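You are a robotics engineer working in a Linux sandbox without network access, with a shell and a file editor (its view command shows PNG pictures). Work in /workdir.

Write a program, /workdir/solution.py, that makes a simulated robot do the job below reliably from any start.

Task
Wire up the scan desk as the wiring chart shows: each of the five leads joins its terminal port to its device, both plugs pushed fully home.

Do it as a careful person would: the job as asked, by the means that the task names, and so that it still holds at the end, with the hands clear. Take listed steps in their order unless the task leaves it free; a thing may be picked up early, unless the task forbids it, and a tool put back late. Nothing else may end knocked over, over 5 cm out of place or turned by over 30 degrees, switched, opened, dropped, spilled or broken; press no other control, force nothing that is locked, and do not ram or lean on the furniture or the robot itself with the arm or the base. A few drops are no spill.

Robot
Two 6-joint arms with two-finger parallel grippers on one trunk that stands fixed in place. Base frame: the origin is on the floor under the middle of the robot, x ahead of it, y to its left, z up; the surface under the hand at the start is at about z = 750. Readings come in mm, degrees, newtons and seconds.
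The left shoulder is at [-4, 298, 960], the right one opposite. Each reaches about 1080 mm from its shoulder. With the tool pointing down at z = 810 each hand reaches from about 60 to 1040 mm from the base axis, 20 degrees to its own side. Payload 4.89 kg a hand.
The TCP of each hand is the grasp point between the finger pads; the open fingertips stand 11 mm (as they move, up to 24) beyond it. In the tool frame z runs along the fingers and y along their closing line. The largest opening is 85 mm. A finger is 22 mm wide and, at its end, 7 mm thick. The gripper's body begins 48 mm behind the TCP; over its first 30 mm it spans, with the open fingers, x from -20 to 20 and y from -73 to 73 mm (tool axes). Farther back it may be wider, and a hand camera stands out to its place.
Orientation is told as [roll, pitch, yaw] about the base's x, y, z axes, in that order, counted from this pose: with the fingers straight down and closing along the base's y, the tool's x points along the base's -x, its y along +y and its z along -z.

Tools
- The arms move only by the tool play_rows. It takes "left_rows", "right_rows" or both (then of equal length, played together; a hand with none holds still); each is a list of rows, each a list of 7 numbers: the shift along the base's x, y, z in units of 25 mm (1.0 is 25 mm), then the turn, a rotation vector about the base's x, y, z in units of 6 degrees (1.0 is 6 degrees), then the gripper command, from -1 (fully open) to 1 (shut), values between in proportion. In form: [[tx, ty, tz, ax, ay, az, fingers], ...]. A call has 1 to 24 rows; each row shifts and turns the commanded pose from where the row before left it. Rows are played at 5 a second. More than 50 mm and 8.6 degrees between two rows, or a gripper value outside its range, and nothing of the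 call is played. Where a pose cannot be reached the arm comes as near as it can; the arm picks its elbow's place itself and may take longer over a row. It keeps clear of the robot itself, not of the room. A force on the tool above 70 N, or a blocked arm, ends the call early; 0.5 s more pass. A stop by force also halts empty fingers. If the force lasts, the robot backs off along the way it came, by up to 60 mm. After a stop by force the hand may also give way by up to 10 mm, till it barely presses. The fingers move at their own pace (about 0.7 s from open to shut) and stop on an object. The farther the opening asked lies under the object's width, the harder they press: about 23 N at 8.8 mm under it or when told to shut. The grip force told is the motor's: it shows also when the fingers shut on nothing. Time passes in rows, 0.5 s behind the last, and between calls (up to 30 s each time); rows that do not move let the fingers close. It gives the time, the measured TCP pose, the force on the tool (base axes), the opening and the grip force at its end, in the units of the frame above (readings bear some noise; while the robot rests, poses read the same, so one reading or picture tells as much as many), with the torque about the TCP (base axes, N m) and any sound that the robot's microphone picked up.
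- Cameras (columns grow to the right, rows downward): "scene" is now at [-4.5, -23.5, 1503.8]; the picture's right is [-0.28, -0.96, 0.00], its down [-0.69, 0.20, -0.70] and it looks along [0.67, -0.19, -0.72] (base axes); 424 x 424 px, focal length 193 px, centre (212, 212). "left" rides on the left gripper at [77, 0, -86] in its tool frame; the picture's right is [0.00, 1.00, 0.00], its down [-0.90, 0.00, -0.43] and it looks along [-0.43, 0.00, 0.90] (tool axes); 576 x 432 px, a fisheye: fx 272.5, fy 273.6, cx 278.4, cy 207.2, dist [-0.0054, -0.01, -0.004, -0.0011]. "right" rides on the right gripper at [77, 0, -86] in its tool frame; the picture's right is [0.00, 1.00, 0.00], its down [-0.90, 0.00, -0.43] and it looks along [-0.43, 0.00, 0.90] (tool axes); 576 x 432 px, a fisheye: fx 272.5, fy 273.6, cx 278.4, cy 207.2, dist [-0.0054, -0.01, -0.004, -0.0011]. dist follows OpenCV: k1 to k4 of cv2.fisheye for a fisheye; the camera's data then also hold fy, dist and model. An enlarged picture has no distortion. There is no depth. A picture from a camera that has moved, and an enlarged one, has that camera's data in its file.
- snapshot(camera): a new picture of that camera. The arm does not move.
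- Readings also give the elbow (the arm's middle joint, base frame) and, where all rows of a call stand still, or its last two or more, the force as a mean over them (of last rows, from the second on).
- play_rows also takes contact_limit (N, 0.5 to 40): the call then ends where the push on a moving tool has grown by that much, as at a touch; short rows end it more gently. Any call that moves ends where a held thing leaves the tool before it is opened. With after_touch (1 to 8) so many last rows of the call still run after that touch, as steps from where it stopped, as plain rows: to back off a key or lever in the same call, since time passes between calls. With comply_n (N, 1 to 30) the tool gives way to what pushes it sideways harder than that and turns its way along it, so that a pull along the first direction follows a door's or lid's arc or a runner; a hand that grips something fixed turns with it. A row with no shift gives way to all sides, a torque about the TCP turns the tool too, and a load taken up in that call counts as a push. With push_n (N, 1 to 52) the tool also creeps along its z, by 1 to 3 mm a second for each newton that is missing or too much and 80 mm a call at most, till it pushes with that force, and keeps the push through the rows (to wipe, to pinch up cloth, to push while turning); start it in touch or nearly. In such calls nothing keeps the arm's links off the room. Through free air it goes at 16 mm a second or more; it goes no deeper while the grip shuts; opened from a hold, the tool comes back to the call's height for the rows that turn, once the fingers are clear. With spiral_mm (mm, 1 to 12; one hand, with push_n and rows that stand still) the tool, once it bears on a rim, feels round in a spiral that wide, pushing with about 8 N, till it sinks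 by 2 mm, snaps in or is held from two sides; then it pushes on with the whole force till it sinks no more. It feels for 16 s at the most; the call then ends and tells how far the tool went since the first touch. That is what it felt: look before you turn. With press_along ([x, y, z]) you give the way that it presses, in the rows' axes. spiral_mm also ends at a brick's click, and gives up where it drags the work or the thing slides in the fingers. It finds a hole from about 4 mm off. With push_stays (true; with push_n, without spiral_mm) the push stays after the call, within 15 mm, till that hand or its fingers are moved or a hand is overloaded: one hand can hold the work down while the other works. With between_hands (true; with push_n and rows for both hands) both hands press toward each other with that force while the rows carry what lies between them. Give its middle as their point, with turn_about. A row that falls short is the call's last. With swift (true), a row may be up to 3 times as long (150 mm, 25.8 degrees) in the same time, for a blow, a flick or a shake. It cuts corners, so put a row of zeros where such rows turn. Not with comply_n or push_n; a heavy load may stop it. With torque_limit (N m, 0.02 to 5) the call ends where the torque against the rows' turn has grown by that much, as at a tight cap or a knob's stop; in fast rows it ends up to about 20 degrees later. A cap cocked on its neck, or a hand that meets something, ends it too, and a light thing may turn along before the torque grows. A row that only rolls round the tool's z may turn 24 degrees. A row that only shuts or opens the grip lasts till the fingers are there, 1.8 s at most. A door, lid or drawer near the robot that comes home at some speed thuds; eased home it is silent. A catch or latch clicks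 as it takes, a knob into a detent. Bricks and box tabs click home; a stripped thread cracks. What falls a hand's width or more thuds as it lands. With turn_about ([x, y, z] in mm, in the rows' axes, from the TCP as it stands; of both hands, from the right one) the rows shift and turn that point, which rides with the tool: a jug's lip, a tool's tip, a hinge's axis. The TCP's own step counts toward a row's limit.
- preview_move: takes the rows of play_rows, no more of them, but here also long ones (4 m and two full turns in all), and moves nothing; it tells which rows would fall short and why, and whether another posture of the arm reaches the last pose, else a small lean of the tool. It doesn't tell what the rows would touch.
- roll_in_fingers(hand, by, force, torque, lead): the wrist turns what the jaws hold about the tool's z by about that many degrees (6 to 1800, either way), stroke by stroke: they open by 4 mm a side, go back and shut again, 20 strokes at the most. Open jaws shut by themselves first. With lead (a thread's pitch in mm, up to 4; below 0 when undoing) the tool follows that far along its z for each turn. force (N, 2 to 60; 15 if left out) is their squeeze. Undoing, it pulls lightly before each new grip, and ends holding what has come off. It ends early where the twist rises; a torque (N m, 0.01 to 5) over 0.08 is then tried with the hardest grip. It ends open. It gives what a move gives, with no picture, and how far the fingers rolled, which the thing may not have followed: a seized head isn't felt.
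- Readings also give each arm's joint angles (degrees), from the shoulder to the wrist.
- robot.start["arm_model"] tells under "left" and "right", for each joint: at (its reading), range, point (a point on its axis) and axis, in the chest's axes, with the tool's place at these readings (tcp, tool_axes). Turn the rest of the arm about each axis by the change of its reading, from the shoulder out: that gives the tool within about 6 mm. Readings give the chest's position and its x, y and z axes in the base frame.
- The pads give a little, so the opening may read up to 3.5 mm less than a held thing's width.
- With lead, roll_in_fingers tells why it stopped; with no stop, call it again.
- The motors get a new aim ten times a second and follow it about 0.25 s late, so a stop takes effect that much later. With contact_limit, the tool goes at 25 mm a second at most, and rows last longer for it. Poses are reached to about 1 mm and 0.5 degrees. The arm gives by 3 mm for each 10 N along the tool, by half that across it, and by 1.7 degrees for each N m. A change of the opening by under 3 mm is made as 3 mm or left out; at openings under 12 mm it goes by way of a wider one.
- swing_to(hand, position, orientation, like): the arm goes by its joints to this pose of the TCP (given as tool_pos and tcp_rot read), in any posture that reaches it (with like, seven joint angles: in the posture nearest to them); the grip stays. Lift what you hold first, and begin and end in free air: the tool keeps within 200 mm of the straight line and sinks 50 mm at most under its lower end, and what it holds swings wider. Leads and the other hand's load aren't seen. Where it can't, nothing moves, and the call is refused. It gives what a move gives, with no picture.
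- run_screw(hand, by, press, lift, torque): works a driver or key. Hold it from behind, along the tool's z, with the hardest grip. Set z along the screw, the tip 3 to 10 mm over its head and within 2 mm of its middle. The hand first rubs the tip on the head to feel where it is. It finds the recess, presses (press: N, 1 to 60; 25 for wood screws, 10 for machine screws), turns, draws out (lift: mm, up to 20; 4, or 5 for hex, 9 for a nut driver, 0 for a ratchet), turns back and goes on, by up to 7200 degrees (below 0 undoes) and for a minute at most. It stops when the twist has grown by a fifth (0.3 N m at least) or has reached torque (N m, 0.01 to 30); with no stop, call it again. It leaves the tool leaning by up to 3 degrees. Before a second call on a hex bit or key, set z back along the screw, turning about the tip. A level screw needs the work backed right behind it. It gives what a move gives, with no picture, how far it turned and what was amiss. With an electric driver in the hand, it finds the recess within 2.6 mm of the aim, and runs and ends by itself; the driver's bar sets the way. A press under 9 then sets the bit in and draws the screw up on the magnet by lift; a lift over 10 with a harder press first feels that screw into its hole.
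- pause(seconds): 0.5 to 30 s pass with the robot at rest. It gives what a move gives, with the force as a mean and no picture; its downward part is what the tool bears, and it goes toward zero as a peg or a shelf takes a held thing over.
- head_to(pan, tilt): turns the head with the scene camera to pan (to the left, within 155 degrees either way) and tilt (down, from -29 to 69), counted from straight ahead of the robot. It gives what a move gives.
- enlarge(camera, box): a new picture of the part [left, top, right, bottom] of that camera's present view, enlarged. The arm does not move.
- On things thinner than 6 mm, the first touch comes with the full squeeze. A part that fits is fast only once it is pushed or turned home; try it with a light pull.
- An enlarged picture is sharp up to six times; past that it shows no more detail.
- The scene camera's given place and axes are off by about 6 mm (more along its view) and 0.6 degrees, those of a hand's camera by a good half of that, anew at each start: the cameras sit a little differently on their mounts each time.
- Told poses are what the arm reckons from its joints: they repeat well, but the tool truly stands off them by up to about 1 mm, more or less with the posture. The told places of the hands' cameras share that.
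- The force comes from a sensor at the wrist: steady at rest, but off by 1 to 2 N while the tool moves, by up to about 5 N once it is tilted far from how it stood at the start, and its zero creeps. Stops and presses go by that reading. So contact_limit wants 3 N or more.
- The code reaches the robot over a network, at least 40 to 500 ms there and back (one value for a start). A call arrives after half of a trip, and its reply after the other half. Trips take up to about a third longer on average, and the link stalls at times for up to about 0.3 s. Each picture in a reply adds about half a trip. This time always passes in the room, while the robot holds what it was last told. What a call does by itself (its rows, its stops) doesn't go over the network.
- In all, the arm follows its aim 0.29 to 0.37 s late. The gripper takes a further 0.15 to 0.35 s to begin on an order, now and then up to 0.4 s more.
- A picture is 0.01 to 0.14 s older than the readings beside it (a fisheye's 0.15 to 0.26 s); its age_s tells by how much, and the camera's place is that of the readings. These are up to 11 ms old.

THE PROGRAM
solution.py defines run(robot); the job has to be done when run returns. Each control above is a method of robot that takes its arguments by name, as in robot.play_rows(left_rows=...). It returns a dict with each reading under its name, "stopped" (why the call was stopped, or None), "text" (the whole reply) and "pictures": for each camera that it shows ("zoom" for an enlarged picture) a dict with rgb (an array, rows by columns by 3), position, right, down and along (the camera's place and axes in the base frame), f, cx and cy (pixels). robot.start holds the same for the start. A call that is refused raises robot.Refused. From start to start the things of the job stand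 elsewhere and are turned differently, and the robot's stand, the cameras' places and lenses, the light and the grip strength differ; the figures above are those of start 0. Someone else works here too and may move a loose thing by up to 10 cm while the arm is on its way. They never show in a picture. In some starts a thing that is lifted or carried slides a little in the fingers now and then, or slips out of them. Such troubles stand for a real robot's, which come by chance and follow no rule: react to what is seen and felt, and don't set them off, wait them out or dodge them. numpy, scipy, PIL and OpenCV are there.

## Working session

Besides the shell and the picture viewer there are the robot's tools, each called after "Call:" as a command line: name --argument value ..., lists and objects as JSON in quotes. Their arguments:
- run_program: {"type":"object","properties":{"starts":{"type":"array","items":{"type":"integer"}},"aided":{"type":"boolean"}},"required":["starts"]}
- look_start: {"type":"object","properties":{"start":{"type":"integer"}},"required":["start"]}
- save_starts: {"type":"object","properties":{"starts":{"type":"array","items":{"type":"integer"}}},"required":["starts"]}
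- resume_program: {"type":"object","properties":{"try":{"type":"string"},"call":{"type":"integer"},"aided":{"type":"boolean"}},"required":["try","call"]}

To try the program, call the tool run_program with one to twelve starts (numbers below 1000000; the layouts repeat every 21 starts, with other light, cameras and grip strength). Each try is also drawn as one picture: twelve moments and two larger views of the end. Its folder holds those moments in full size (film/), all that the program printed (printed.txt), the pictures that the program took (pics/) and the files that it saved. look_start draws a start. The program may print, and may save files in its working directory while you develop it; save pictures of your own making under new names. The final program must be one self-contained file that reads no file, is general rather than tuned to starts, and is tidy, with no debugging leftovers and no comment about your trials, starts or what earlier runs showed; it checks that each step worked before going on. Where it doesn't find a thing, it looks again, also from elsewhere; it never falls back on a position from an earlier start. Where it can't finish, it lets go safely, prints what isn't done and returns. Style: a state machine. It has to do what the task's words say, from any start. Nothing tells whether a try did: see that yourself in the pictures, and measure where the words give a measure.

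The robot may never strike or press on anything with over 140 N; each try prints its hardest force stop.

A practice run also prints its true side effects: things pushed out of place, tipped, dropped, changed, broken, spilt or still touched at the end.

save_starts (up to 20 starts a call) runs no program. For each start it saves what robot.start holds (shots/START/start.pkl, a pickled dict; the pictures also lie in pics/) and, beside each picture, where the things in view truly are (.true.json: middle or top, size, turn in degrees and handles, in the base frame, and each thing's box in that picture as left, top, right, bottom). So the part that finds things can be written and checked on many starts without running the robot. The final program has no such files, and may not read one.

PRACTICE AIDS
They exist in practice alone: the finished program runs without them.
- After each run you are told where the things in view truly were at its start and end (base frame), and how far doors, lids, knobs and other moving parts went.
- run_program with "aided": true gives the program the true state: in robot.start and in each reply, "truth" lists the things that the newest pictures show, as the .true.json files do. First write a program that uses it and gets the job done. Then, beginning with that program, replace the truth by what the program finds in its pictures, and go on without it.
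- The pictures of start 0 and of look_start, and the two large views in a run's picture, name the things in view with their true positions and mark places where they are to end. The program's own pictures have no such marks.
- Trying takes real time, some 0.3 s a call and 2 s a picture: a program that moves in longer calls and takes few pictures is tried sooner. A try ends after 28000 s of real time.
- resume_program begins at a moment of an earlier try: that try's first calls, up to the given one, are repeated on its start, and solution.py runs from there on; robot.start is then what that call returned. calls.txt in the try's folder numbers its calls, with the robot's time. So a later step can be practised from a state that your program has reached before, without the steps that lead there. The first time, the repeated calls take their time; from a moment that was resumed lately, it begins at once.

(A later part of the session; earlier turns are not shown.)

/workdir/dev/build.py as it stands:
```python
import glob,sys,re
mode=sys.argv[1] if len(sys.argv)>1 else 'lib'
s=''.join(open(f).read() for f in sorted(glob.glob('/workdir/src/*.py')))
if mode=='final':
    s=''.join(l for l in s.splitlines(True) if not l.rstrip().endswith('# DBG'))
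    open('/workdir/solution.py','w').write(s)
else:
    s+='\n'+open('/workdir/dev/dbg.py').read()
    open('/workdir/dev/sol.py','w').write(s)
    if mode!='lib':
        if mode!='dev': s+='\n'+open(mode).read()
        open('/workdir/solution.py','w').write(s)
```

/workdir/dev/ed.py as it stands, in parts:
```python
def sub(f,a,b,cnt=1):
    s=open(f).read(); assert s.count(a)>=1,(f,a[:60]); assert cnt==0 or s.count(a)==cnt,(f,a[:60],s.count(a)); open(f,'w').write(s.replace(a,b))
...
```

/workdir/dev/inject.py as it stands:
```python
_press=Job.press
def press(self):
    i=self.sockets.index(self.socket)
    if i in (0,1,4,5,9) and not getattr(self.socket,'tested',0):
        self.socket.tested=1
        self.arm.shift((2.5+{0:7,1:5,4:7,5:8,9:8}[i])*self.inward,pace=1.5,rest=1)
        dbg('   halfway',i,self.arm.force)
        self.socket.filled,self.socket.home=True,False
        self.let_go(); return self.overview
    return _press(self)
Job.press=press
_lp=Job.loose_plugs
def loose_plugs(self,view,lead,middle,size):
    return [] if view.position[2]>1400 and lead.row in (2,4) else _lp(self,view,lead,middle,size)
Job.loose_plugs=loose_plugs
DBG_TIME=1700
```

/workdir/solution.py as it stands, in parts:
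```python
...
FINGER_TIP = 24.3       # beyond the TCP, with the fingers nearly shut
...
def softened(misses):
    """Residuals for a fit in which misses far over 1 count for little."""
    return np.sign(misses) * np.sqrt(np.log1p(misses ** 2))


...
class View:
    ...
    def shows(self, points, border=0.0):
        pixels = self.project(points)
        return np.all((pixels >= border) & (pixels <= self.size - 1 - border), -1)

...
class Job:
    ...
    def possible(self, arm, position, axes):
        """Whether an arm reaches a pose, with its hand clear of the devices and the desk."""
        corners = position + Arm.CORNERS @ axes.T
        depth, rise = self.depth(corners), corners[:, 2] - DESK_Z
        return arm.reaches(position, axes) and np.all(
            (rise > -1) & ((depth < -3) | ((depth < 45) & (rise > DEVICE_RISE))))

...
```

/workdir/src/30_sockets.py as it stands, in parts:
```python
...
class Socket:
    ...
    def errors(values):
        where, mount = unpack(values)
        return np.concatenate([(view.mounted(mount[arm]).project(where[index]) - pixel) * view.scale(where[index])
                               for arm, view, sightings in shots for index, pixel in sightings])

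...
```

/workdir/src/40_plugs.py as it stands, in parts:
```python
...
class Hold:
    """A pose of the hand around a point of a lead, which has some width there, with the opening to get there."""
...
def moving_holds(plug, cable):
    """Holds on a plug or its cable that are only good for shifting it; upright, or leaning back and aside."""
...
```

```bash
cd /workdir && cat src/40_plugs.py
```

```text
# ---------------------------------------------------------------- plugs and cables

@dataclass
class Plug:
    """A plug's pose. place is the middle of its body's front; the axes point ahead, left and up."""
    kind: Kind
    place: np.ndarray
    axes: np.ndarray

    @staticmethod
    def lying(kind, place, heading, roll=0.0):
        rise = kind.body[1 if roll else 2] / 2
        return Plug(kind, np.array([place[0], place[1], DESK_Z + rise]), turn(roll, 0, heading))

    def at(self, local):
        return self.place + np.asarray(local, float) @ self.axes.T

    def moved(self, change):
        """The plug shifted along and turned about its own axes, about its body's middle."""
        middle = np.array([-self.kind.body[0] / 2, 0.0, 0.0])
        axes = self.axes @ Rotation.from_rotvec(change[3:], degrees=True).as_matrix()
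        return Plug(self.kind, self.at(middle + change[:3]) - axes @ middle, axes)

    def seen_from(self, position, axes):
        return Plug(self.kind, axes.T @ (self.place - position), axes.T @ self.axes)

    def carried_to(self, position, axes):
        return Plug(self.kind, position + axes @ self.place, axes @ self.axes)

    def angle_to(self, other):
        return float(np.degrees(Rotation.from_matrix(self.axes.T @ other.axes).magnitude()))

    @property
    def heading(self):
        return heading_of(self.axes[:, 0])

    @property
    def middle(self):
        return self.at([-self.kind.body[0] / 2, 0, 0])

    @property
    def nose(self):
        return self.at([self.kind.tip[0], 0, 0])

    @property
    def tail(self):
        return self.at([-self.kind.body[0] - BOOT, 0, 0])

    @property
    def on_its_side(self):
        return not self.kind.round and abs(self.axes[2, 1]) > abs(self.axes[2, 2])

    @property
    def breadth(self):
        """Of its body, seen from above."""
        upward = np.array([1.0, 0.0]) if self.kind.round else np.abs(self.axes[2, :0:-1])
        return float(upward @ self.kind.body[1:] / np.linalg.norm(upward))


@dataclass(eq=False)
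class Lead:
    row: int                                        # of the chart
    colour: tuple
    other_colours: list
    kind: Kind
    sockets: list                                   # the left one first
    loose: list = field(default_factory=list)       # its plugs that were last seen lying about
    misses: list = field(default_factory=list)      # places where a close look found no plug

    @property
    def empty_sockets(self):
        return [socket for socket in self.sockets if not socket.filled]

    def beside_lane(self, socket, place):
        """How far a place is to the left of where this lead's cable hangs from a socket."""
        return place[1] - socket.place[1] + (10 if socket is self.sockets[0] else -10)

    def note(self, sightings):
        """Keep the surest of some sightings, given as (score, plug), as the loose plugs."""
        rated = [(score - 0.2 * sum(np.linalg.norm(plug.middle - miss) < 30 for miss in self.misses), plug)
                 for score, plug in sightings]
        self.loose = []
        for score, plug in sorted(rated, key=lambda item: -item[0]):
            if score > 0.45 and len(self.loose) < len(self.empty_sockets) and all(
                    np.linalg.norm(plug.middle - other.middle) > 15 for other in self.loose):
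                dbg("  ", self.row, score, dbg_plug(plug))  # DBG
                self.loose.append(plug)

    def pairs(self):
        """Which loose plug goes to which socket, as (socket, plug), such that the ends don't cross."""
        if len(self.loose) == len(self.empty_sockets):
            return list(zip(self.empty_sockets, sorted(self.loose, key=lambda plug: -plug.tail[1])))
        return [(min(self.empty_sockets, key=lambda socket: np.linalg.norm(socket.place - plug.place)), plug)
                for plug in self.loose]


def within(distance, limit):
    """How surely (0 to 1) a distance is under a limit."""
    return float(np.clip((limit - distance) / 15, 0, 1))


class Task:
    """A loose plug, the socket that it is to go into, and how its cable runs in one of the head's views."""

    def __init__(self, lead, socket, plug, views):
        self.lead, self.socket, self.plug = lead, socket, plug
        self.view = min(views, key=lambda view: abs(view.project(plug.at(-80 * X))[0] - view.size[0] / 2))
        path = np.vstack([np.linspace(plug.place, plug.tail, 9, endpoint=False),
                          trace_cable([self.view], lead, plug, 160)])
        self.cable = np.linspace(path[:-1], path[1:], 4, endpoint=False, axis=1).reshape(-1, 3)

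    def side_of(self, other):
        return np.sign(other.plug.middle[1] - self.plug.middle[1])

    def sweeps(self, side, place, margin):
        """How surely the cable, on the way to the socket, comes over a place that is now to one side (1 is left)."""
        return within(side * self.lead.beside_lane(self.socket, place), margin)

    def covered_by(self, other, stretch):
        """How plainly the other's colour takes the place of this cable's, somewhere in a stretch of it."""
        own, theirs = (self.view.sample(self.cable[None, stretch], self.view.coloured([task.lead.colour]))
                       for task in (self, other))
        return np.max(theirs - own)

    def lifts(self, other):
        """How much (0 to 1) taking up this plug takes another along, whose cable lies across it."""
        crossing = np.argwhere(np.linalg.norm((self.cable[:, None] - other.cable)[..., :2], axis=-1) < 4)
        if len(crossing) == 0 or self.lead is other.lead:
            return 0.0
        first = crossing[np.argmin(crossing.sum(axis=1))]
        own, theirs = crossing[crossing.sum(axis=1) < first.sum() + 30].T
        under = self.covered_by(other, own) > max(other.covered_by(self, theirs), 0)
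        return float(under * np.prod(1 - first / 240))


def best_first(harm, effort):
    """The task to begin with, in the order with the least harm. harm[i, j] is done if i comes before j."""
    @lru_cache(maxsize=None)
    def least(rest):
        return min((harm[first, list(rest)].sum() + least(rest - {first}) for first in rest), default=0.0)

    tasks = frozenset(range(len(harm)))
    return min(tasks, key=lambda first: 1.2 * harm[first].sum() + least(tasks - {first}) + effort[first])


def rod(start, end, start_width, end_width):
    angles = np.linspace(0, 2 * np.pi, 24, endpoint=False)
    return np.array([[x, width / 2 * np.cos(a), width / 2 * np.sin(a)]
                     for x, width in ((start, start_width), (end, end_width)) for a in angles])


def body_corners(kind, inset=0.0):
    """Points whose hull is a plug's body, in the plug's axes."""
    length, width, height = np.array(kind.body) - 2 * inset
    if kind.round:
        return rod(-inset, -inset - length, width, width)
    return np.array([[x, y, z] for x in (-inset, -inset - length)
                     for y in (-width / 2, width / 2) for z in (-height / 2, height / 2)])


def plug_pattern(view, plug, reach):
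    """How a plug would look on a map of the desk at 1 mm to a cell: weights for its inside and its rim."""
    def drawn(local):
        flat = view.on_plane(view.project(plug.at(local)), plug.middle, Z) - plug.middle
        image = np.zeros((2 * reach + 1, 2 * reach + 1), np.uint8)
        cv2.fillConvexPoly(image, cv2.convexHull(np.round((flat[:, :2] + reach) * 16).astype(np.int32)), 1, shift=4)
        return image

    rear = -plug.kind.body[0]
    body, boot = drawn(body_corners(plug.kind, 0.8)), drawn(rod(rear, rear - BOOT - 3, 6, 2))
    cable = drawn(rod(rear, rear - BOOT - 12, 7, 14))
    near, far = (cv2.dilate(body, cv2.getStructuringElement(cv2.MORPH_ELLIPSE, (n, n))) for n in (3, 11))
    rim, boot = far & ~near & ~cable & 1, boot & ~body & 1
    return (0.85 * body / body.sum() + 0.15 * boot / max(boot.sum(), 1) - rim / rim.sum()).astype(np.float32)


def find_plugs(view, lead, middle, size):
    """The lead's plugs that lie on a piece of the desk, as (score, plug), the surest first."""
    middle = np.array([middle[0], middle[1], DESK_Z + lead.kind.body[2] / 2])
    points = grid(middle, X, Y, size, 1.0)
    own = view.sample(points, view.coloured([lead.colour]))
    covered = view.sample(points, view.coloured(lead.other_colours))
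    image = np.maximum(own, 0.5 * covered)
    headings = np.arange(-180, 180, 8)
    scores = []
    for heading in headings:
        plug = Plug.lying(lead.kind, middle + turn(0, 0, heading) @ [lead.kind.body[0] / 2, 0, 0], heading)
        scores.append(cv2.filter2D(image, -1, plug_pattern(view, plug, 44), borderType=cv2.BORDER_CONSTANT))
    best, choice = np.max(scores, axis=0), np.argmax(scores, axis=0)
    found = []
    for _ in range(3):
        _, score, _, (u, v) = cv2.minMaxLoc(best)
        heading = headings[choice[v, u]]
        plug = Plug.lying(lead.kind, points[v, u] + turn(0, 0, heading) @ [lead.kind.body[0] / 2, 0, 0], heading)
        if score > 0.5 and view.shows(np.array([plug.nose, plug.tail])).all():
            found.append((score, plug))
        for along in (-12, 0, 12):
            cv2.circle(best, tuple(int(c) for c in (u, v) + along * plug.axes[:2, 0]), 11, 0.0, -1)
    return found


def outline_edges(view, lead, plug, reach):
    """Points of the body's outline, their outward directions in the picture, and where its edge is seen.

    The edge is where the lead's colour falls off most steeply. Also gives the share of the outline that is on it.
    """
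    rounding = 0.2 if plug.kind.round else 1.5
    corners = body_corners(plug.kind, rounding)
    pixels = view.project(plug.at(corners))
    hull = cv2.convexHull(pixels.astype(np.float32), returnPoints=False).ravel()
    scale = view.scale(plug.middle)
    points, normals = [], []
    for a, b in zip(hull, np.roll(hull, -1)):
        side = pixels[b] - pixels[a]
        length = np.linalg.norm(side)
        count = int(length * scale / 0.8 + 0.6)
        for share in (np.arange(count) + 0.5) / max(count, 1):
            points.append(corners[a] + share * (corners[b] - corners[a]))
            normals.append(np.array([side[1], -side[0]]) / length)
    points, normals = np.array(points), np.array(normals)
    steps = np.arange(-reach - 0.7, reach + 0.75, 0.1)
    scales = ((plug.at(points) - view.position) @ view.axes[2] / view.focal[0])[:, None]
    lines = (view.project(plug.at(points))[:, None] + normals[:, None] * ((steps + rounding) / scales)[..., None])
    own, other, tint = (cv2.remap(image, *lines.astype(np.float32).transpose(2, 0, 1), cv2.INTER_LINEAR) for image in (
        view.coloured([lead.colour]), view.coloured(lead.other_colours), view.tint(lead.colour)))
    steps = steps[7:-7]
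    is_edge = (own[:, :-14] > 0.5) & (tint[:, 14:] < 0.55 * tint[:, :-14])
    fall = np.where(is_edge, (tint[:, 5:-9] - tint[:, 9:-5]) * (1 - 0.5 * np.abs(steps) / reach), 0)
    offset = steps[np.argmax(fall, axis=1)]
    edges = view.project(plug.at(points)) + normals * offset[:, None] / scales
    open_view = (other.max(axis=1) < 0.5) & view.shows(plug.at(points), 4)
    seen = (fall.max(axis=1) > 0) & open_view
    share = np.sum(seen & (np.abs(offset) < 0.6)) / max(open_view.sum(), 0.5 * len(points))
    return points[seen], normals[seen] * scales[seen], edges[seen], share


def fit_plug(views, lead, guess, spread, reaches=(5.0, 3.0, 1.5, 1.0)):
    """The pose near a guess whose outline fits the views, and the share of the outline that does.

    spread tells how far off the guess may be, along and about the plug's own axes.
    """
    change = np.zeros(6)
    for reach in reaches:
        edges = [outline_edges(view, lead, guess.moved(change), reach) for view in views]

        def residuals(values):
            plug = guess.moved(values)
            misses = np.concatenate([np.sum((view.project(plug.at(points)) - seen) * normals, axis=1)
                                     for view, (points, normals, seen, _) in zip(views, edges)]) / (reach / 5)
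            return np.concatenate([0.5 * softened(misses), values / spread])

        change = least_squares(residuals, change, x_scale=np.minimum(spread, 2), max_nfev=12).x
    plug = guess.moved(change)
    return plug, float(np.mean([outline_edges(view, lead, plug, 1.0)[3] for view in views]))


def fit_loose_plug(views, lead, rough):
    """Fit a plug that the first view shows. It mostly lies on the desk, but may be propped up or dangle."""
    kind, fits = lead.kind, []
    may_roll = np.array([1, 1, 1, 0.01 if kind.round else 1, 1, 1])
    for roll in (0,) if kind.round else (0, 90):
        plug, share = fit_plug(views, lead, Plug.lying(kind, rough.place, rough.heading, roll), PROPPED_UP * may_roll)
        flat, merit = Plug.lying(kind, plug.place, plug.heading, roll), share
        if plug.middle[2] - flat.middle[2] < 1.8 and plug.angle_to(flat) < 7:
            plug, merit = fit_plug(views, lead, flat, ON_THE_DESK, (2.0, 1.0))
        fits.append((merit - 0.05 * plug.on_its_side, plug, share))
    if max(fit[2] for fit in fits) < 0.75:
        sight = rough.middle - views[0].position
        for rise, pitch, swing in product((6, 17, 28, 38), (5, 45), (-20, 20)):
            axes = turn(0, pitch, rough.heading + swing)
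            guess = Plug(kind, rough.middle + sight * rise / sight[2] + axes[:, 0] * kind.body[0] / 2, axes)
            plug, share = fit_plug(views, lead, guess, DANGLING * may_roll, (8.0, 5.0, 3.0, 1.5, 1.0))
            fits.append((share - 0.1, plug, share))
    return max(fits, key=lambda fit: fit[0])[1:]


def trace_cable(views, lead, plug, length):
    """Points along a plug's cable, 4 mm apart, from its boot on. It keeps to the desk unless the views tell otherwise."""
    masks = [cv2.GaussianBlur(np.maximum(view.coloured([lead.colour]), 0.45 * view.coloured(lead.other_colours)),
                              (0, 0), 1.0 / view.scale(plug.middle)) for view in views]
    swings, climbs = np.array(list(product(np.arange(-30, 31, 3), np.arange(-15, 16, 5) if views[1:] else [-10]))).T
    path, ahead = [plug.tail], -plug.axes[:, 0]
    while len(path) * 4 < length:
        yaw, pitch = np.radians(heading_of(ahead) + swings), np.arcsin(ahead[2]) + np.radians(climbs)
        directions = np.stack([np.cos(pitch) * np.cos(yaw), np.cos(pitch) * np.sin(yaw), np.sin(pitch)], -1)
        fan = path[-1] + directions[:, None] * np.arange(2.0, 15.0)[:, None]
        fan[..., 2] = np.maximum(fan[..., 2], DESK_Z + CABLE / 2)
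        covers = [view.sample(fan, mask).mean(axis=1) for view, mask in zip(views, masks) if view.shows(fan).all()]
        if not covers or np.mean(covers, axis=0).max() < 0.25:
            break
        best = np.argmax(np.mean(covers, axis=0) - np.hypot(swings, climbs) / 600 - fan[:, -1, 2] / 150)
        ahead = (fan[best, 2] - path[-1]) / np.linalg.norm(fan[best, 2] - path[-1])
        path.append(fan[best, 2])


# ---------------------------------------------------------------- where the fingers can go

@dataclass
class Hold:
    """A pose of the hand around a point of a lead, which has some width there, with the opening to get there."""
    position: np.ndarray
    axes: np.ndarray
    point: np.ndarray
    width: float
    opening: float
    floor: float = 0.0          # what is lower than this over the desk is passed over
    on_cable: bool = False

    @property
    def clearance(self):
        """Of the open fingers' lowest corner over the desk."""
        corners = [[x, side * (self.opening / 2 + 7), FINGER_TIP] for x in (-11, 11) for side in (-1, 1)]
        return float(np.min(corners @ self.axes[2]) + self.position[2] - DESK_Z)

    def backed(self, distance):
        """The hand's pose some way back along the fingers."""
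        return self.position - distance * self.axes[:, 2], self.axes

    def moved(self, shift, rotation):
        """The hand's pose after it has been shifted, and turned about its fingertips."""
        axes = rotation @ self.axes
        return self.position + shift + (FINGER_TIP - 5) * (self.axes - axes)[:, 2], axes

    def room(self):
        """Points that fill the room of the fingers as they come down and shut, and the room between them."""
        local = np.array([[x, side * y, FINGER_TIP - up]
                          for up in (-1, 1, 3, 5, 8, 11, 14, 18, 22, 26, 30, 35, 40, 45, 50)
                          for y in np.arange((self.width / 2 + 2) % 1.5, self.opening / 2 + (9 if up < 6 else 15), 1.5)
                          for x in np.arange(-12.5, 13, 2.5) for side in (-1, 1)])
        points = self.position + local @ self.axes.T
        matter = points[:, 2] > DESK_Z + max(self.floor, 1.0)
        between = np.abs(local[:, 1]) < self.width / 2 + 1.9
        return points[matter & ~between], points[matter & between]


class Clutter:
    """Where the leads lie around one plug, going by their colours in views from two sides."""

    def __init__(self, views, plug, own, leads):
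        self.views, self.plug, self.own, self.leads = views, plug, own, leads
        self.half_height = plug.kind.body[1 if plug.on_its_side else 2] / 2
        self.outlines = [np.zeros(view.rgb.shape[:2], np.uint8) for view in views]
        for view, outline in zip(views, self.outlines):
            for part in (body_corners(plug.kind, -1.0), rod(-plug.kind.body[0], -plug.kind.body[0] - BOOT, 10, 8)):
                cv2.fillConvexPoly(outline, cv2.convexHull(np.round(view.project(plug.at(part))).astype(np.int32)), 1)

    def occupied(self, points, own_from=DESK_Z):
        """Which points lie within a lead; for the plug's own lead, only those from some height on.

        Only a lead that hangs from a socket can be high up.
        """
        on_plug = np.array([view.sample(points[None], outline)[0] > 0
                            for view, outline in zip(self.views, self.outlines)])
        outside = np.array([~view.shows(points) for view in self.views])
        found = np.zeros(len(points), bool)
        for lead in self.leads:
            seen = np.array([view.sample(points[None], view.coloured([lead.colour]))[0] > 0.5 for view in self.views])
            hidden = on_plug & (points[:, 2] < self.plug.middle[2] + self.half_height)
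            possible = points[:, 2] < DESK_Z + 20
            for socket in lead.sockets:
                possible |= socket.filled & (np.linalg.norm(points - socket.place, axis=1) < 190)
            if lead is self.own:
                seen, hidden = seen & ~on_plug, on_plug if len(lead.empty_sockets) == 1 else hidden
                possible &= points[:, 2] > own_from
            found |= possible & seen.any(axis=0) & (seen | hidden | outside).all(axis=0)
        return found

    def crowding(self, hold):
        fingers, between = hold.room()
        return int(self.occupied(fingers).sum() + self.occupied(between, own_from=hold.point[2] + 17).sum())

    def crowding_along(self, hold, shift):
        """How much is in the fingers' way as they drag a cable low over the desk."""
        raised = replace(hold, position=hold.position + 10 * Z, point=hold.point + 30 * Z)
        return sum(self.crowding(replace(raised, position=raised.position + share * shift))
                   for share in (0.2, 0.4, 0.6, 0.8, 1.0))

    def room_map(self, cable):
        """For the desk around the plug, the distance to the nearest other thing; as a function of points."""
        plug = self.plug
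        points = grid(np.array([*plug.middle[:2], DESK_Z + CABLE / 2]), X, Y, (440, 440), 1.0)
        own, taken = (np.any([view.sample(points, view.coloured(colours)) > 0.5 for view in self.views], axis=0)
                      .astype(np.uint8) for colours in ([self.own.colour], self.own.other_colours))
        for path, thickness in ((cable, 12), (np.array([plug.place, plug.tail]), 32)):
            cv2.polylines(own, [(path - points[0, 0])[:, :2].astype(np.int32)], False, 0, thickness)
        free = np.any([view.shows(points) for view in self.views], axis=0) & (own + taken == 0)
        room = cv2.distanceTransform(free.astype(np.uint8), cv2.DIST_L2, 3)
        return lambda places: room[tuple(np.clip(places - points[0, 0], 0, 440).astype(int).T[1::-1])]

    def cover(self, height):
        """Where along the plug, from the front of its body, a cable passes over it within some height."""
        kind = self.plug.kind
        along = np.arange(-kind.body[0] - BOOT, kind.tip[0], 1.0)
        tops = np.where((along < 0) & (along > -kind.body[0]), self.half_height, 2.5)
        line, own_from = self.plug.at(along[:, None] * X), self.plug.tail[2] + 16
        return along[np.any([self.occupied(line + (tops + rise)[:, None] * Z, own_from)
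                             for rise in np.arange(0.0, height + 1, 2.0)], axis=0)]


def working_holds(plug):
    """Holds from which a plug can be pushed home: leaning back, with the fingers behind the body's front."""
    axes = tool_axes(0, -TILT, plug.heading)
    position = plug.place - HOLD_BEHIND * (turn(0, 0, plug.heading) @ X)
    position[2] = plug.middle[2] - plug.kind.body[2] / 2 + HOLD_RISE
    return [Hold(position, axes, plug.middle, plug.kind.body[1], plug.kind.body[1] + slack) for slack in (12.0, 6.0)]


def moving_holds(plug, cable):
    """Holds on a plug or its cable that are only good for shifting it; upright, or leaning back and aside."""
    def hold_at(point, direction, width, least_clearance, lean, roll, **more):
        axes = tool_axes(roll, -lean, wrap(2 * heading_of(direction)) / 2)
        hold = Hold(point - axes @ [6.0 * bool(lean), 0, FINGER_TIP - 9], axes, point, width, max(width + 7, 14), **more)
        hold.position = hold.backed(max(least_clearance - hold.clearance, 0) / -axes[2, 2])[0]
        return hold

    holds = []
    for lean, roll in ((0, 0), (TILT, 0), (TILT, 12), (TILT, -12)):
        for point in plug.at(np.arange(-plug.kind.body[0] - 2, 3.0, 4.0)[:, None] * X):
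            holds.append(hold_at(point, plug.axes[:, 0], plug.breadth, 1.0, lean, roll))
            if not roll:
                holds.append(hold_at(point, plug.axes[:, 0], plug.breadth, CABLE + 0.3, lean, roll, floor=8.5))
        for index in range(1, min(len(cable) - 3, 10 if roll else len(cable)), 2):
            behind, ahead = cable[index + 3], cable[max(index - 3, 0)]
            point = (behind + ahead + 2 * cable[index]) / 4
            holds.append(hold_at(point, ahead - behind, CABLE + 2, 0.0, lean, roll, on_cable=True))
    return holds


def ways_to_shift(plug, hold):
    """Where a hold can take a plug, as (the hand's shift, its turn, the plug's new pose).

    A plug that is held by its cable can only be dragged, and swings in line as it follows.
    """
    arm, yaw = (plug.middle - hold.point) * [1, 1, 0], heading_of(-hold.axes[:, 0])
    turning_range = max(-80, -MOST_YAW - yaw), min(80, MOST_YAW - yaw)
    for shift in grid(STILL, X, Y, (240, 240 if hold.on_cable else 400), 10.0).reshape(-1, 3):
        distance, slant = np.linalg.norm(shift), wrap(heading_of(arm) - heading_of(-shift))
        if distance < 25 or (hold.on_cable and abs(slant) > 65):
            continue
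        if hold.on_cable:
            trailing = 2 * np.arctan(np.tan(np.radians(slant) / 2) * np.exp(-distance / np.linalg.norm(arm)))
            turns = [np.degrees(trailing) - slant]
        else:
            turns = np.array([-25.0, 0.0, 25.0]) - plug.heading
        for angle in set(np.clip(turns, *turning_range)):
            place = hold.point + shift + turn(0, 0, angle) @ (plug.place - hold.point)
            yield shift, angle, Plug.lying(plug.kind, place, plug.heading + angle)
```

```bash
cd /workdir && cat src/20_view.py src/30_sockets.py; cat dev/dbg.py; cat dev/sum.py
```

```text
# ---------------------------------------------------------------- geometry and pictures

def turn(roll=0.0, pitch=0.0, yaw=0.0):
    return Rotation.from_euler("xyz", [roll, pitch, yaw], degrees=True).as_matrix()


def tool_axes(roll=0.0, pitch=0.0, yaw=0.0):
    return turn(roll, pitch, yaw) @ np.diag([-1.0, 1.0, -1.0])


def wrap(angle):
    return (angle + 180.0) % 360.0 - 180.0


def heading_of(direction):
    return float(np.degrees(np.arctan2(direction[1], direction[0])))


def grid(middle, across, down, size, step):
    """The points of a raster on a plane, size = (width, height) around its middle."""
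    a, b = (np.arange(-round(s / step / 2), round(s / step / 2) + 1) * step for s in size)
    return middle + a[None, :, None] * across + b[:, None, None] * down


def softened(misses):
    """Residuals for a fit in which misses far over 1 count for little."""
    return np.sign(misses) * np.sqrt(np.log1p(misses ** 2))


def peak(score):
    """The best value of a score map and its place, from the map's middle, to a fraction of a cell."""
    _, best, _, (u, v) = cv2.minMaxLoc(score)
    place = np.array([u, v], float)
    for axis, line in enumerate((score[v, max(u - 1, 0):u + 2], score[max(v - 1, 0):v + 2, u])):
        if len(line) < 3:
            return -1.0, np.zeros(2)
        place[axis] += 0.5 * (line[0] - line[2]) / min(line[0] - 2 * line[1] + line[2], -1e-9)
    return best, place - (np.array(score.shape[::-1]) - 1) / 2


class View:
    """A picture with its camera. The camera's told place is corrected by its measured mount."""

    def __init__(self, picture, carrier=None):
        self.rgb = picture["rgb"]
        self.told_position = np.array(picture["position"], float)
        self.told_axes = np.array([picture[key] for key in ("right", "down", "along")], float)
        self.position, self.axes = self.told_position, self.told_axes
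        self.focal = np.array([picture["f"], picture.get("fy") or picture["f"]], float)
        self.centre = np.array([picture["cx"], picture["cy"]], float)
        self.fisheye = picture.get("model") == "fisheye"
        self.size = np.array(self.rgb.shape[1::-1])
        self.carrier = self.axes.T if carrier is None else carrier      # the axes of what the camera rides on
        self.desk_colour = None
        self._hsv, self._masks = None, {}

    def mounted(self, mount):
        """Apply a mount error: shift (mm) and rotation vector (degrees) in the carrier's axes."""
        self.position = self.told_position + self.carrier @ mount[:3]
        self.axes = self.told_axes @ Rotation.from_rotvec(self.carrier @ mount[3:], degrees=True).as_matrix().T
        return self

    def project(self, points):
        local = (np.asarray(points, float) - self.position) @ self.axes.T
        flat, depth = local[..., :2], local[..., 2:]
        if self.fisheye:
            radius = np.linalg.norm(flat, axis=-1, keepdims=True) + 1e-9
            return self.centre + self.focal * flat / radius * np.arctan2(radius, depth)
        return self.centre + self.focal * flat / np.maximum(depth, 1e-3)

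    def rays(self, pixels):
        flat = (np.asarray(pixels, float) - self.centre) / self.focal
        return np.concatenate([flat, np.ones_like(flat[..., :1])], -1) @ self.axes

    def on_plane(self, pixels, point, normal):
        rays = self.rays(pixels)
        return self.position + rays * (((point - self.position) @ normal) / (rays @ normal))[..., None]

    def shows(self, points, border=0.0):
        pixels = self.project(points)
        return np.all((pixels >= border) & (pixels <= self.size - 1 - border), -1)

    def scale(self, point):
        """Millimetres to a pixel at this point."""
        return float((point - self.position) @ self.axes[2] / self.focal[0])

    def sample(self, points, image=None):
        """The picture, or an image of its size, at a two-dimensional array of points."""
        pixels = self.project(points).astype(np.float32)
        return cv2.remap(self.rgb if image is None else image, pixels[..., 0], pixels[..., 1], cv2.INTER_LINEAR)

    def median_colour(self, points):
        return np.median(self.sample(points)[self.shows(points)], axis=0)

    def hsv(self):
        """Hue, saturation and value, with the colours balanced so that the desk is grey."""
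        if self._hsv is None:
            gains = (self.desk_colour.mean() / self.desk_colour / 255).astype(np.float32)
            smooth = cv2.GaussianBlur(self.rgb.astype(np.float32), (0, 0), 0.7)
            self._hsv = cv2.split(cv2.cvtColor(smooth * gains, cv2.COLOR_RGB2HSV))
        return self._hsv

    def tint(self, colour):
        """How much of a colour each pixel has; unlike saturation, this is weak in shadows and reflections."""
        hue, saturation, value = self.hsv()
        return saturation * value * np.cos(np.radians(hue - colour[0]))

    def coloured(self, colours):
        """For each pixel, how surely (0 to 1) it has one of these colours, given as (hue, saturation)."""
        hue, saturation, value = self.hsv()
        for colour in set(colours) - set(self._masks):
            self._masks[colour] = (np.clip((saturation - 0.47 * colour[1]) / 0.16 + 0.5, 0, 1)
                                   * np.clip((22 - np.abs(wrap(hue - colour[0]))) / 8, 0, 1)
                                   * np.clip((value * saturation - 0.04) / 0.04, 0, 1)).astype(np.float32)
        return np.max([self._masks[colour] for colour in colours], axis=0)


# ---------------------------------------------------------------- sockets and the chart

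@dataclass(eq=False)
class Socket:
    place: np.ndarray
    kind: Kind = None
    label: np.ndarray = None
    filled: bool = False        # a plug is in it
    home: bool = False          # and is known to be fully home
    redone: bool = False        # it stuck out once, and was put in anew
    failures: int = 0
    clearings: int = 0          # how often its plug was moved out of another cable's way


def socket_pattern(kind, size, step, blur):
    """The light plate of a socket with its dark hole, as seen from the front."""
    points = np.abs(grid(np.zeros(3), X, Y, size, step)[..., :2])
    half = np.array(kind.hole) / 2
    inside = half[0] - np.linalg.norm(points, axis=-1) if kind.round else np.min(half - points, -1)
    return (1 / (1 + np.exp(np.clip(inside / blur, -20, 20)))).astype(np.float32)


def front_patch(view, middle, inward, size, step):
    """A head-on, grey picture of a piece of the devices' fronts, in which coloured glints are dark."""
    grey = view.rgb.min(axis=2).astype(np.float32)
    excess = step / view.scale(middle)
    if excess > 1.5:
        grey = cv2.GaussianBlur(grey, (0, 0), excess / 2.5)
    return view.sample(grid(middle, np.cross(inward, Z), -Z, size, step), grey)


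def socket_candidates(view, depths):
    """Places that look like a socket, as (score, place), taking them to be at the usual height."""
    height = np.array([0.0, 0.0, DESK_Z + SOCKET_RISE])
    middle = view.on_plane(view.size / 2, height, Z)
    found = []
    for x in depths:
        centre, size = np.array([x, middle[1], height[2]]), (700, 66)
        points = grid(centre, -Y, -Z, size, 1.0)
        patch = front_patch(view, centre, X, size, 1.0)
        inner = (BEZEL[0] - 4, BEZEL[1] - 4)
        score = np.max([cv2.matchTemplate(patch, socket_pattern(kind, inner, 1.0, 0.6), cv2.TM_CCOEFF_NORMED)
                        for kind in KINDS], axis=0)
        left, top = int(inner[0] // 2), int(inner[1] // 2)
        for v, u in np.argwhere((score > 0.55) & (score == cv2.dilate(score, np.ones((9, 9))))):
            point = points[v + top, u + left]
            if view.shows(point, 14):
                found.append((float(score[v, u]), view.on_plane(view.project(point), height, Z)))
    return found


def socket_row(views):
    """The sockets from left to right: the best straight row among all that looks like one."""
    found = []
    depths = np.arange(760.0, 1100.0, 60.0)
    for score, place in sorted((c for view in views for c in socket_candidates(view, depths)), key=lambda c: -c[0]):
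        if all(np.linalg.norm(place - other) > 9 for _, other in found):
            found.append((score, place))
    scores, places = np.array([c[0] for c in found]), np.array([c[1] for c in found])
    best, row = 0.0, []
    for i, j in zip(*np.triu_indices(min(len(found), 25), 1)):
        along = places[j] - places[i]
        if abs(along[1]) < max(150, 4 * abs(along[0])):
            continue
        near = []
        for k in np.flatnonzero(np.abs((places - places[i]) @ np.cross(along, Z)) < 4 * np.linalg.norm(along)):
            if len(near) < 2 * LEAD_COUNT and all(abs(places[k, 1] - places[n, 1]) > BEZEL[0] for n in near):
                near.append(k)
        if scores[near].sum() > best:
            best, row = scores[near].sum(), near
    return [Socket(place) for place in sorted(places[row], key=lambda p: -p[1])]


def match_socket(view, place, inward, kinds, reach, size=(BEZEL[0] - 3, BEZEL[1] - 3)):
    """The socket within reach of a place, as (score, its place on the same plane, its kind)."""
    step = 0.2 if reach < 8 else 0.4
    patch = np.log(front_patch(view, place, inward, np.array(size) + 2 * reach, step) + 20)
    best = (-1.0, place, None)
    for kind in kinds:
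        pattern = socket_pattern(kind, size, step, max(0.15, 0.5 * view.scale(place)))
        score, shift = peak(cv2.matchTemplate(patch, pattern, cv2.TM_CCOEFF_NORMED))
        if score > best[0]:
            best = (score, place + step * (shift[0] * np.cross(inward, Z) - shift[1] * Z), kind)
    return best


def first_sightings(view, places, reach):
    """Pair the roughly known sockets with what a hand's camera shows, allowing them one common shift.

    Returns a list of (socket's index, pixel), and that shift.
    """
    found = socket_candidates(view, places[:, 0].mean() + np.arange(15.0 - reach, reach, 20.0))
    best, pairs = 0.0, {}
    for shift in (place - known for _, place in found for known in places):
        if np.linalg.norm(shift * [1.0, 1.5, 0.0]) < reach:
            near = {index: (score, place) for score, place in sorted(found, key=lambda c: c[0])
                    for index in np.flatnonzero(np.linalg.norm(places + shift - place, axis=1) < 9)}
            total = sum(score ** 3 for score, _ in near.values()) - np.linalg.norm(shift) / 300
            if total > best:
                best, pairs = total, near
    return ([(index, view.project(place)) for index, (_, place) in pairs.items()],
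            sum((place - places[index]) / len(pairs) for index, (_, place) in pairs.items()))


def adjust(shots, places, mounts, tolerances):
    """Find the sockets' places and the hand cameras' mount errors that explain all sightings.

    shots is a list of (arm's index, view, [(socket's index, pixel)]). Returns also each sighting's error.
    Each round heeds only the sightings that agree to about its tolerance.
    """
    def unpack(values):
        return values[:places.size].reshape(-1, 3), values[places.size:].reshape(-1, 6)

    def errors(values):
        where, mount = unpack(values)
        return np.concatenate([(view.mounted(mount[arm]).project(where[index]) - pixel) * view.scale(where[index])
                               for arm, view, sightings in shots for index, pixel in sightings])

    def residuals(values, tolerance):
        where, mount = unpack(values)
        off_line = where[:, 0] - np.polyval(np.polyfit(where[:, 1], where[:, 0], 1), where[:, 1])
        return np.concatenate([softened(errors(values) / tolerance), (mount / [4, 4, 4, 0.4, 0.4, 0.4]).ravel(),
                               off_line / 0.7, (where[:, 2] - where[:, 2].mean()) / 0.7, (where - places).ravel() / 100])

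    best = np.concatenate([places.ravel(), mounts.ravel()])
    for tolerance in tolerances:
        best = least_squares(residuals, best, args=(tolerance,), xtol=1e-6).x
    return *unpack(best), np.linalg.norm(errors(best).reshape(-1, 2), axis=1)


def head_mount(view, seen, places):
    """The mount error of the head's camera, from where it saw the sockets and where they have proved to be."""
    pixels = view.project(seen)
    return least_squares(lambda mount: np.append((view.mounted(mount).project(places) - pixels) / 0.2,
                                                 mount / [6, 6, 6, 0.6, 0.6, 0.6]), np.zeros(6), loss="soft_l1").x


def chart_bars(view):
    """The chart's coloured bars from top to bottom, as (left end, right end, (hue, saturation)), or none."""
    rgb = view.rgb.astype(np.float32) + 8
    relative = cv2.GaussianBlur(rgb, (0, 0), 1.5, sigmaY=0.6) / cv2.GaussianBlur(rgb, (0, 0), view.focal[0] / 40)
    strength = np.ptp(relative, axis=2) / np.maximum(relative.max(axis=2), 0.8)
    hue, saturation, _ = view.hsv()
    _, labels, boxes, _ = cv2.connectedComponentsWithStats((strength > 0.12).astype(np.uint8))
    bars = []
    for index in np.flatnonzero(boxes[1:, 2] > np.maximum(view.focal[0] / 20, 4 * boxes[1:, 3])) + 1:
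        v, u = np.nonzero(labels == index)
        weight = strength[v, u]
        line = np.polyfit(u, v, 1, w=weight)
        strong = u[weight > 0.5 * weight.max()]
        ends = [np.array([x, np.polyval(line, x)]) for x in (strong.min() - 0.5, strong.max() + 0.5)]
        mean = np.sum(weight ** 4 * np.exp(1j * np.radians(hue[v, u])))
        bars.append((*ends, (float(np.degrees(np.angle(mean))), float(np.percentile(saturation[v, u], 90)))))
    for left, right, _ in bars:
        length = right[0] - left[0]
        stack = [bar for bar in bars if abs(bar[0][0] - left[0]) + abs(bar[1][0] - right[0]) < 0.5 * length
                 and abs(bar[0][1] - left[1]) < 1.3 * length]
        hues = np.sort([bar[2][0] % 360 for bar in stack])
        if len(stack) == LEAD_COUNT and np.diff(hues, append=hues[0] + 360).min() > 15:
            return sorted(stack, key=lambda bar: bar[0][1])
    return []


def chart_label(view, bars, row, side):
    """The word in the box at one end of a bar (side 0 is left), upright and cut close, ink bright."""
    start, end = bars[row][1 - side], bars[row][side]
    down = (bars[-1][side] - bars[0][side]) / (len(bars) - 1)
    along = np.linspace(0.0, 0.85, 255)[::2 * side - 1]
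    pixels = (end + along[None, :, None] * (end - start) + np.linspace(-0.62, 0.38, 75)[:, None, None] * down)
    pixels = pixels.astype(np.float32)
    grey = cv2.remap(view.rgb.mean(axis=2).astype(np.float32), pixels[..., 0], pixels[..., 1], cv2.INTER_CUBIC)
    near = grey[22:53, :150] if side else grey[22:53, -150:]
    low, high = np.percentile(near, [5, 95])
    ink = np.clip((grey - low) / (high - low), 0, 1)
    if side:
        ink = 1 - ink
    boxes = cv2.connectedComponentsWithStats((ink > 0.55).astype(np.uint8))[2]
    letters = np.array([box[:4] for box in boxes[1:]
                        if 14 < box[3] < 46 and abs(box[1] + box[3] / 2 - 37) < 13 and box[2] > 6 and box[4] > 70
                        and box[4] > 0.25 * box[2] * box[3] and box[0] > 4 and box[0] + box[2] < 251]).reshape(-1, 4)
    if len(letters) == 0:
        raise Trouble("a word of the chart can't be made out")
    (left, top), (right, bottom) = letters[:, :2].min(0), (letters[:, :2] + letters[:, 2:]).max(0)
    return ink[max(top - 3, 0):bottom + 3, max(left - 3, 0):right + 3].astype(np.float32)


def socket_label(view, place, inward):
    return front_patch(view, place + LABEL_RISE * Z, inward, (76, 16), 0.4)


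def likeness(word, label):
    """How well a word of the chart matches the middle of a socket's label, in either polarity."""
    best = 0.0
    for width in range(50, label.shape[1] - 24, 3):
        margin = (label.shape[1] - width) // 2 - 8
        for stretch in (0.8, 0.9, 1.0, 1.12, 1.25):
            height = round(width * word.shape[0] / word.shape[1] * stretch)
            if 15 <= height <= label.shape[0] - 4:
                pattern = cv2.resize(word, (width, height), interpolation=cv2.INTER_AREA)
                score = cv2.matchTemplate(label[:, margin:-margin], pattern, cv2.TM_CCOEFF_NORMED)
                best = max(best, float(np.abs(score).max()))
    return best


_LOG=None
def dbg(*a):
    global _LOG
    if _LOG is None: _LOG=open('log.txt','w')
    f=lambda v:('['+' '.join('%.1f'%x for x in np.ravel(v))+']' if isinstance(v,np.ndarray) else '%.2f'%v if isinstance(v,(float,np.floating)) else str(v))
    print(*map(f,a),file=_LOG,flush=True)
import pickle
_N=[0]; _VIEWS={}
def dbg_play(arm,n,options):
    r=arm.reading
    ex=[l for l in r['text'].split('\n') if not l.startswith(('time','left_','right_','chest','head','left joints','right joints','stopped'))]
    dbg('    .',r['time'],arm.side[0],n,'p',arm.position,'e',arm.position-arm.aim,'F',arm.force,'w',arm.width,(r['stopped'] or '')[:110],*ex)
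def dbg_view(view):
    _N[0]+=1; view.number=_N[0]
    _VIEWS[_N[0]]={k:v for k,v in view.__dict__.items() if k not in('_hsv','_masks','rgb')}; pickle.dump(_VIEWS,open('views.pkl','wb'))
def dbg_keep(name,*things):
    def plain(x):
        if isinstance(x,View): return {'View':{k:v for k,v in x.__dict__.items() if k not in('_hsv','_masks')}}
        if isinstance(x,Socket): return x.place
        if isinstance(x,(list,tuple)): return [plain(y) for y in x]
        return x
    pickle.dump(plain(things),open(name+'.pkl','wb'))
def dbg_load(f):
    def back(x):
        if isinstance(x,dict) and 'View' in x:
            v=View.__new__(View); v.__dict__.update(x['View']); v._hsv=None; v._masks={}; return v
        if isinstance(x,list): return [back(y) for y in x]
        return x
    return back(pickle.load(open(f,'rb')))
def dbg_plug(p):
    e=Rotation.from_matrix(p.axes).as_euler('xyz',degrees=True)
    return '(%.1f %.1f %.1f | %.1f %.1f %.1f)'%(*p.place,*e)
def dbg_truth(arm,lead,plug):
    t=[x for x in arm.robot_last.get('truth',[]) if x['name'].endswith('plug')] if hasattr(arm,'robot_last') else []
    c=(plug.nose+plug.tail)/2
    if t:
        x=min(t,key=lambda x:np.linalg.norm(np.array(x['centre'])-c)); dbg('      truth',x['name'],'err',c-x['centre'],'hd',x['yaw']+90,'tilt',x['tilt'],x.get('foot_top_z'))
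DBG_TIME=1400
import sys,re,glob
# sum.py run : one line per attempt
ds=[d.split('/')[-1] for a in sys.argv[1:] for d in sorted(glob.glob('/workdir/runs/'+a+('*' if '_' not in a else '')))]
for d in ds:
    print('#####',d); t=0; out=''; st=''; clear=''
    for l in open('/workdir/runs/'+d+'/log.txt'):
        l=l.rstrip()
        if l.startswith('== '): st=l.split()[1]
        if l.startswith('    .'):
            t=float(l.split()[1])
            if 'pop' in l: out+=' POP'
            if 'passed its limit' in l: out+=' FORCE'
            if 'thud' in l: out+=' THUD'
            if 'left the tool' in l: out+=' LOST'
        elif l.startswith('== inspect'): out+='\n%4d %ss%s'%(t,clear,l.split()[2]) if not out.endswith('>') else ''
        elif l.startswith('   wide'): out+=' v'+l.split()[1]
        elif l.startswith('   fit'):
            a=re.findall(r'-?\d+\.\d+',l); out+=' (%.0f %.0f %.0f r%.0f p%.0f h%.0f %s)'%(*map(float,a[:6]),a[6])
        elif l.startswith('   holds'): out+=' shift@'+l.split('take ')[1].split('.')[0]+('H' if l.endswith('8.50') else '')+'c'+l.split('cost ')[1].split('.')[0]+('L' if abs(float(l.split('[')[1].split()[0]))>5 else '')+'>'
        elif l.startswith('   held'):
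            m=re.search(r'\) (\S+) slip (\S+) (\S+)',l); out+=' %s(%.1f,%.0f%s)'%(st[0],float(m[2]),float(m[3]),'?' if float(m[1])<=0.35 else '')
        elif l.startswith('   pressed'):
            a=l.replace('[',' ').replace(']',' ').split()
            out+=(' OK' if a[-1]=='True' else ' NOSNAP' if a[-2]=='True' else ' x')+'['+' '.join(a[2:-2])+']'
        elif l.startswith('!!'): out+=' !!'+l[3:45]
        elif l.startswith('   choice'): out+=' '; clear='' if l.endswith('[]') else 'clear%s:'%l.split()[1]
        elif l.startswith('== search'): out+=' SEARCH'
        elif l.startswith('== take_again'): out+=' AGAIN'
        elif l.startswith('   seated'): out+=' c%s:%s/%s'%(l.split()[2],l.split()[3][1:],l.split()[-1][1:])
    out=re.sub(r' r-?0 p-?0','',out); out=re.sub(r' t\((0\.\d|1\.[0-4]),\d\) a\(0\.[0-7],\d\) OK\[.*?\]',' ok',out); out=re.sub(r' c\d:-?0\.\d/\.[89]\d| c\d:1\.\d/\.[89]\d',' c',out)
    out=re.sub(r'\n *\d+ (s\d) v\d+ \([^()]*\) ok',r' \1',out)
    print(out,'END %d'%t)
```

```bash
cd /workdir && cat dev/ed.py && python dev/build.py lib && python dev/lint.py; awk 'length>120 && !/# DBG$/ {print FILENAME": "FNR": "$0}' src/*.py
```

```text
def sub(f,a,b,cnt=1):
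    s=open(f).read(); assert s.count(a)>=1,(f,a[:60]); assert cnt==0 or s.count(a)==cnt,(f,a[:60],s.count(a)); open(f,'w').write(s.replace(a,b))
def between(f,a,b,new):
    s=open(f).read(); i=s.index(a); j=s.index(b,i) if b else len(s); open(f,'w').write(s[:i]+new+s[j:])
unused local socket_candidates patch
unused local errors where
unused local errors mount
unused local chart_bars line
unused local chart_bars length
unused local rod angles
unused local body_corners height
unused local fit_plug lead
unused local residuals plug
unused local trace_cable lead
unused local genexpr colours
unused local cover tops
unused local cover line
unused local cover own_from
unused local working_holds axes
unused local play fingers
unused local loose_plugs taken
unused local survey row
unused local genexpr side
unused local dbg_play options
unused local dbg_truth lead
attr? 611 other max
attr? 1634 view __dict__
never read: ['dbg_keep', 'dbg_load', 'tested']
long: [299, 658, 795, 1402, 1624, 1630, 1634]
src/30_sockets.py: 123:                                off_line / 0.7, (where[:, 2] - where[:, 2].mean()) / 0.7, (where - places).ravel() / 100])
src/40_plugs.py: 278:     """Points along a plug's cable, 4 mm apart, from its boot on. It keeps to the desk unless the views tell otherwise."""
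src/40_plugs.py: 413:         hold = Hold(point - axes @ [6.0 * bool(lean), 0, FINGER_TIP - 9], axes, point, width, max(width + 7, 14), **more)
src/70_work.py: 179:         holds = [hold for hold in moving_holds(self.plug, cable) if self.possible(self.arm, hold.position + Z, hold.axes)
```

```bash
cd /workdir && python - <<'E'
import sys; sys.path.insert(0,'dev')
from ed import *
sub('src/30_sockets.py','''        return np.concatenate([softened(errors(values) / tolerance), (mount / [4, 4, 4, 0.4, 0.4, 0.4]).ravel(),
                               off_line / 0.7, (where[:, 2] - where[:, 2].mean()) / 0.7, (where - places).ravel() / 100])''',
'''        off_level = where[:, 2] - where[:, 2].mean()
        return np.concatenate([softened(errors(values) / tolerance), (mount / [4, 4, 4, 0.4, 0.4, 0.4]).ravel(),
                               off_line / 0.7, off_level / 0.7, (where - places).ravel() / 100])''')
sub('src/40_plugs.py','''"""Points along a plug's cable, 4 mm apart, from its boot on. It keeps to the desk unless the views tell otherwise."""''','''"""Points along a plug's cable, 4 mm apart, from its boot on; on the desk, unless the views tell otherwise."""''')
sub('src/40_plugs.py','''        hold = Hold(point - axes @ [6.0 * bool(lean), 0, FINGER_TIP - 9], axes, point, width, max(width + 7, 14), **more)
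''','''        position = point - axes @ [6.0 * bool(lean), 0, FINGER_TIP - 9]
        hold = Hold(position, axes, point, width, max(width + 7, 14), **more)
''')
sub('src/70_work.py','''        holds = [hold for hold in moving_holds(self.plug, cable) if self.possible(self.arm, hold.position + Z, hold.axes)
                 and self.clutter.views[0].shows(hold.point, 40)]''','''        holds = [hold for hold in moving_holds(self.plug, cable) if self.clutter.views[0].shows(hold.point, 40)
                 and self.possible(self.arm, hold.position + Z, hold.axes)]''')
E
awk 'length>120 && !/# DBG$/ {print FILENAME": "FNR": "$0}' src/*.py; python dev/build.py dev/inject.py && python -c "import ast;ast.parse(open('solution.py').read())"
```

```text
(no output)
```

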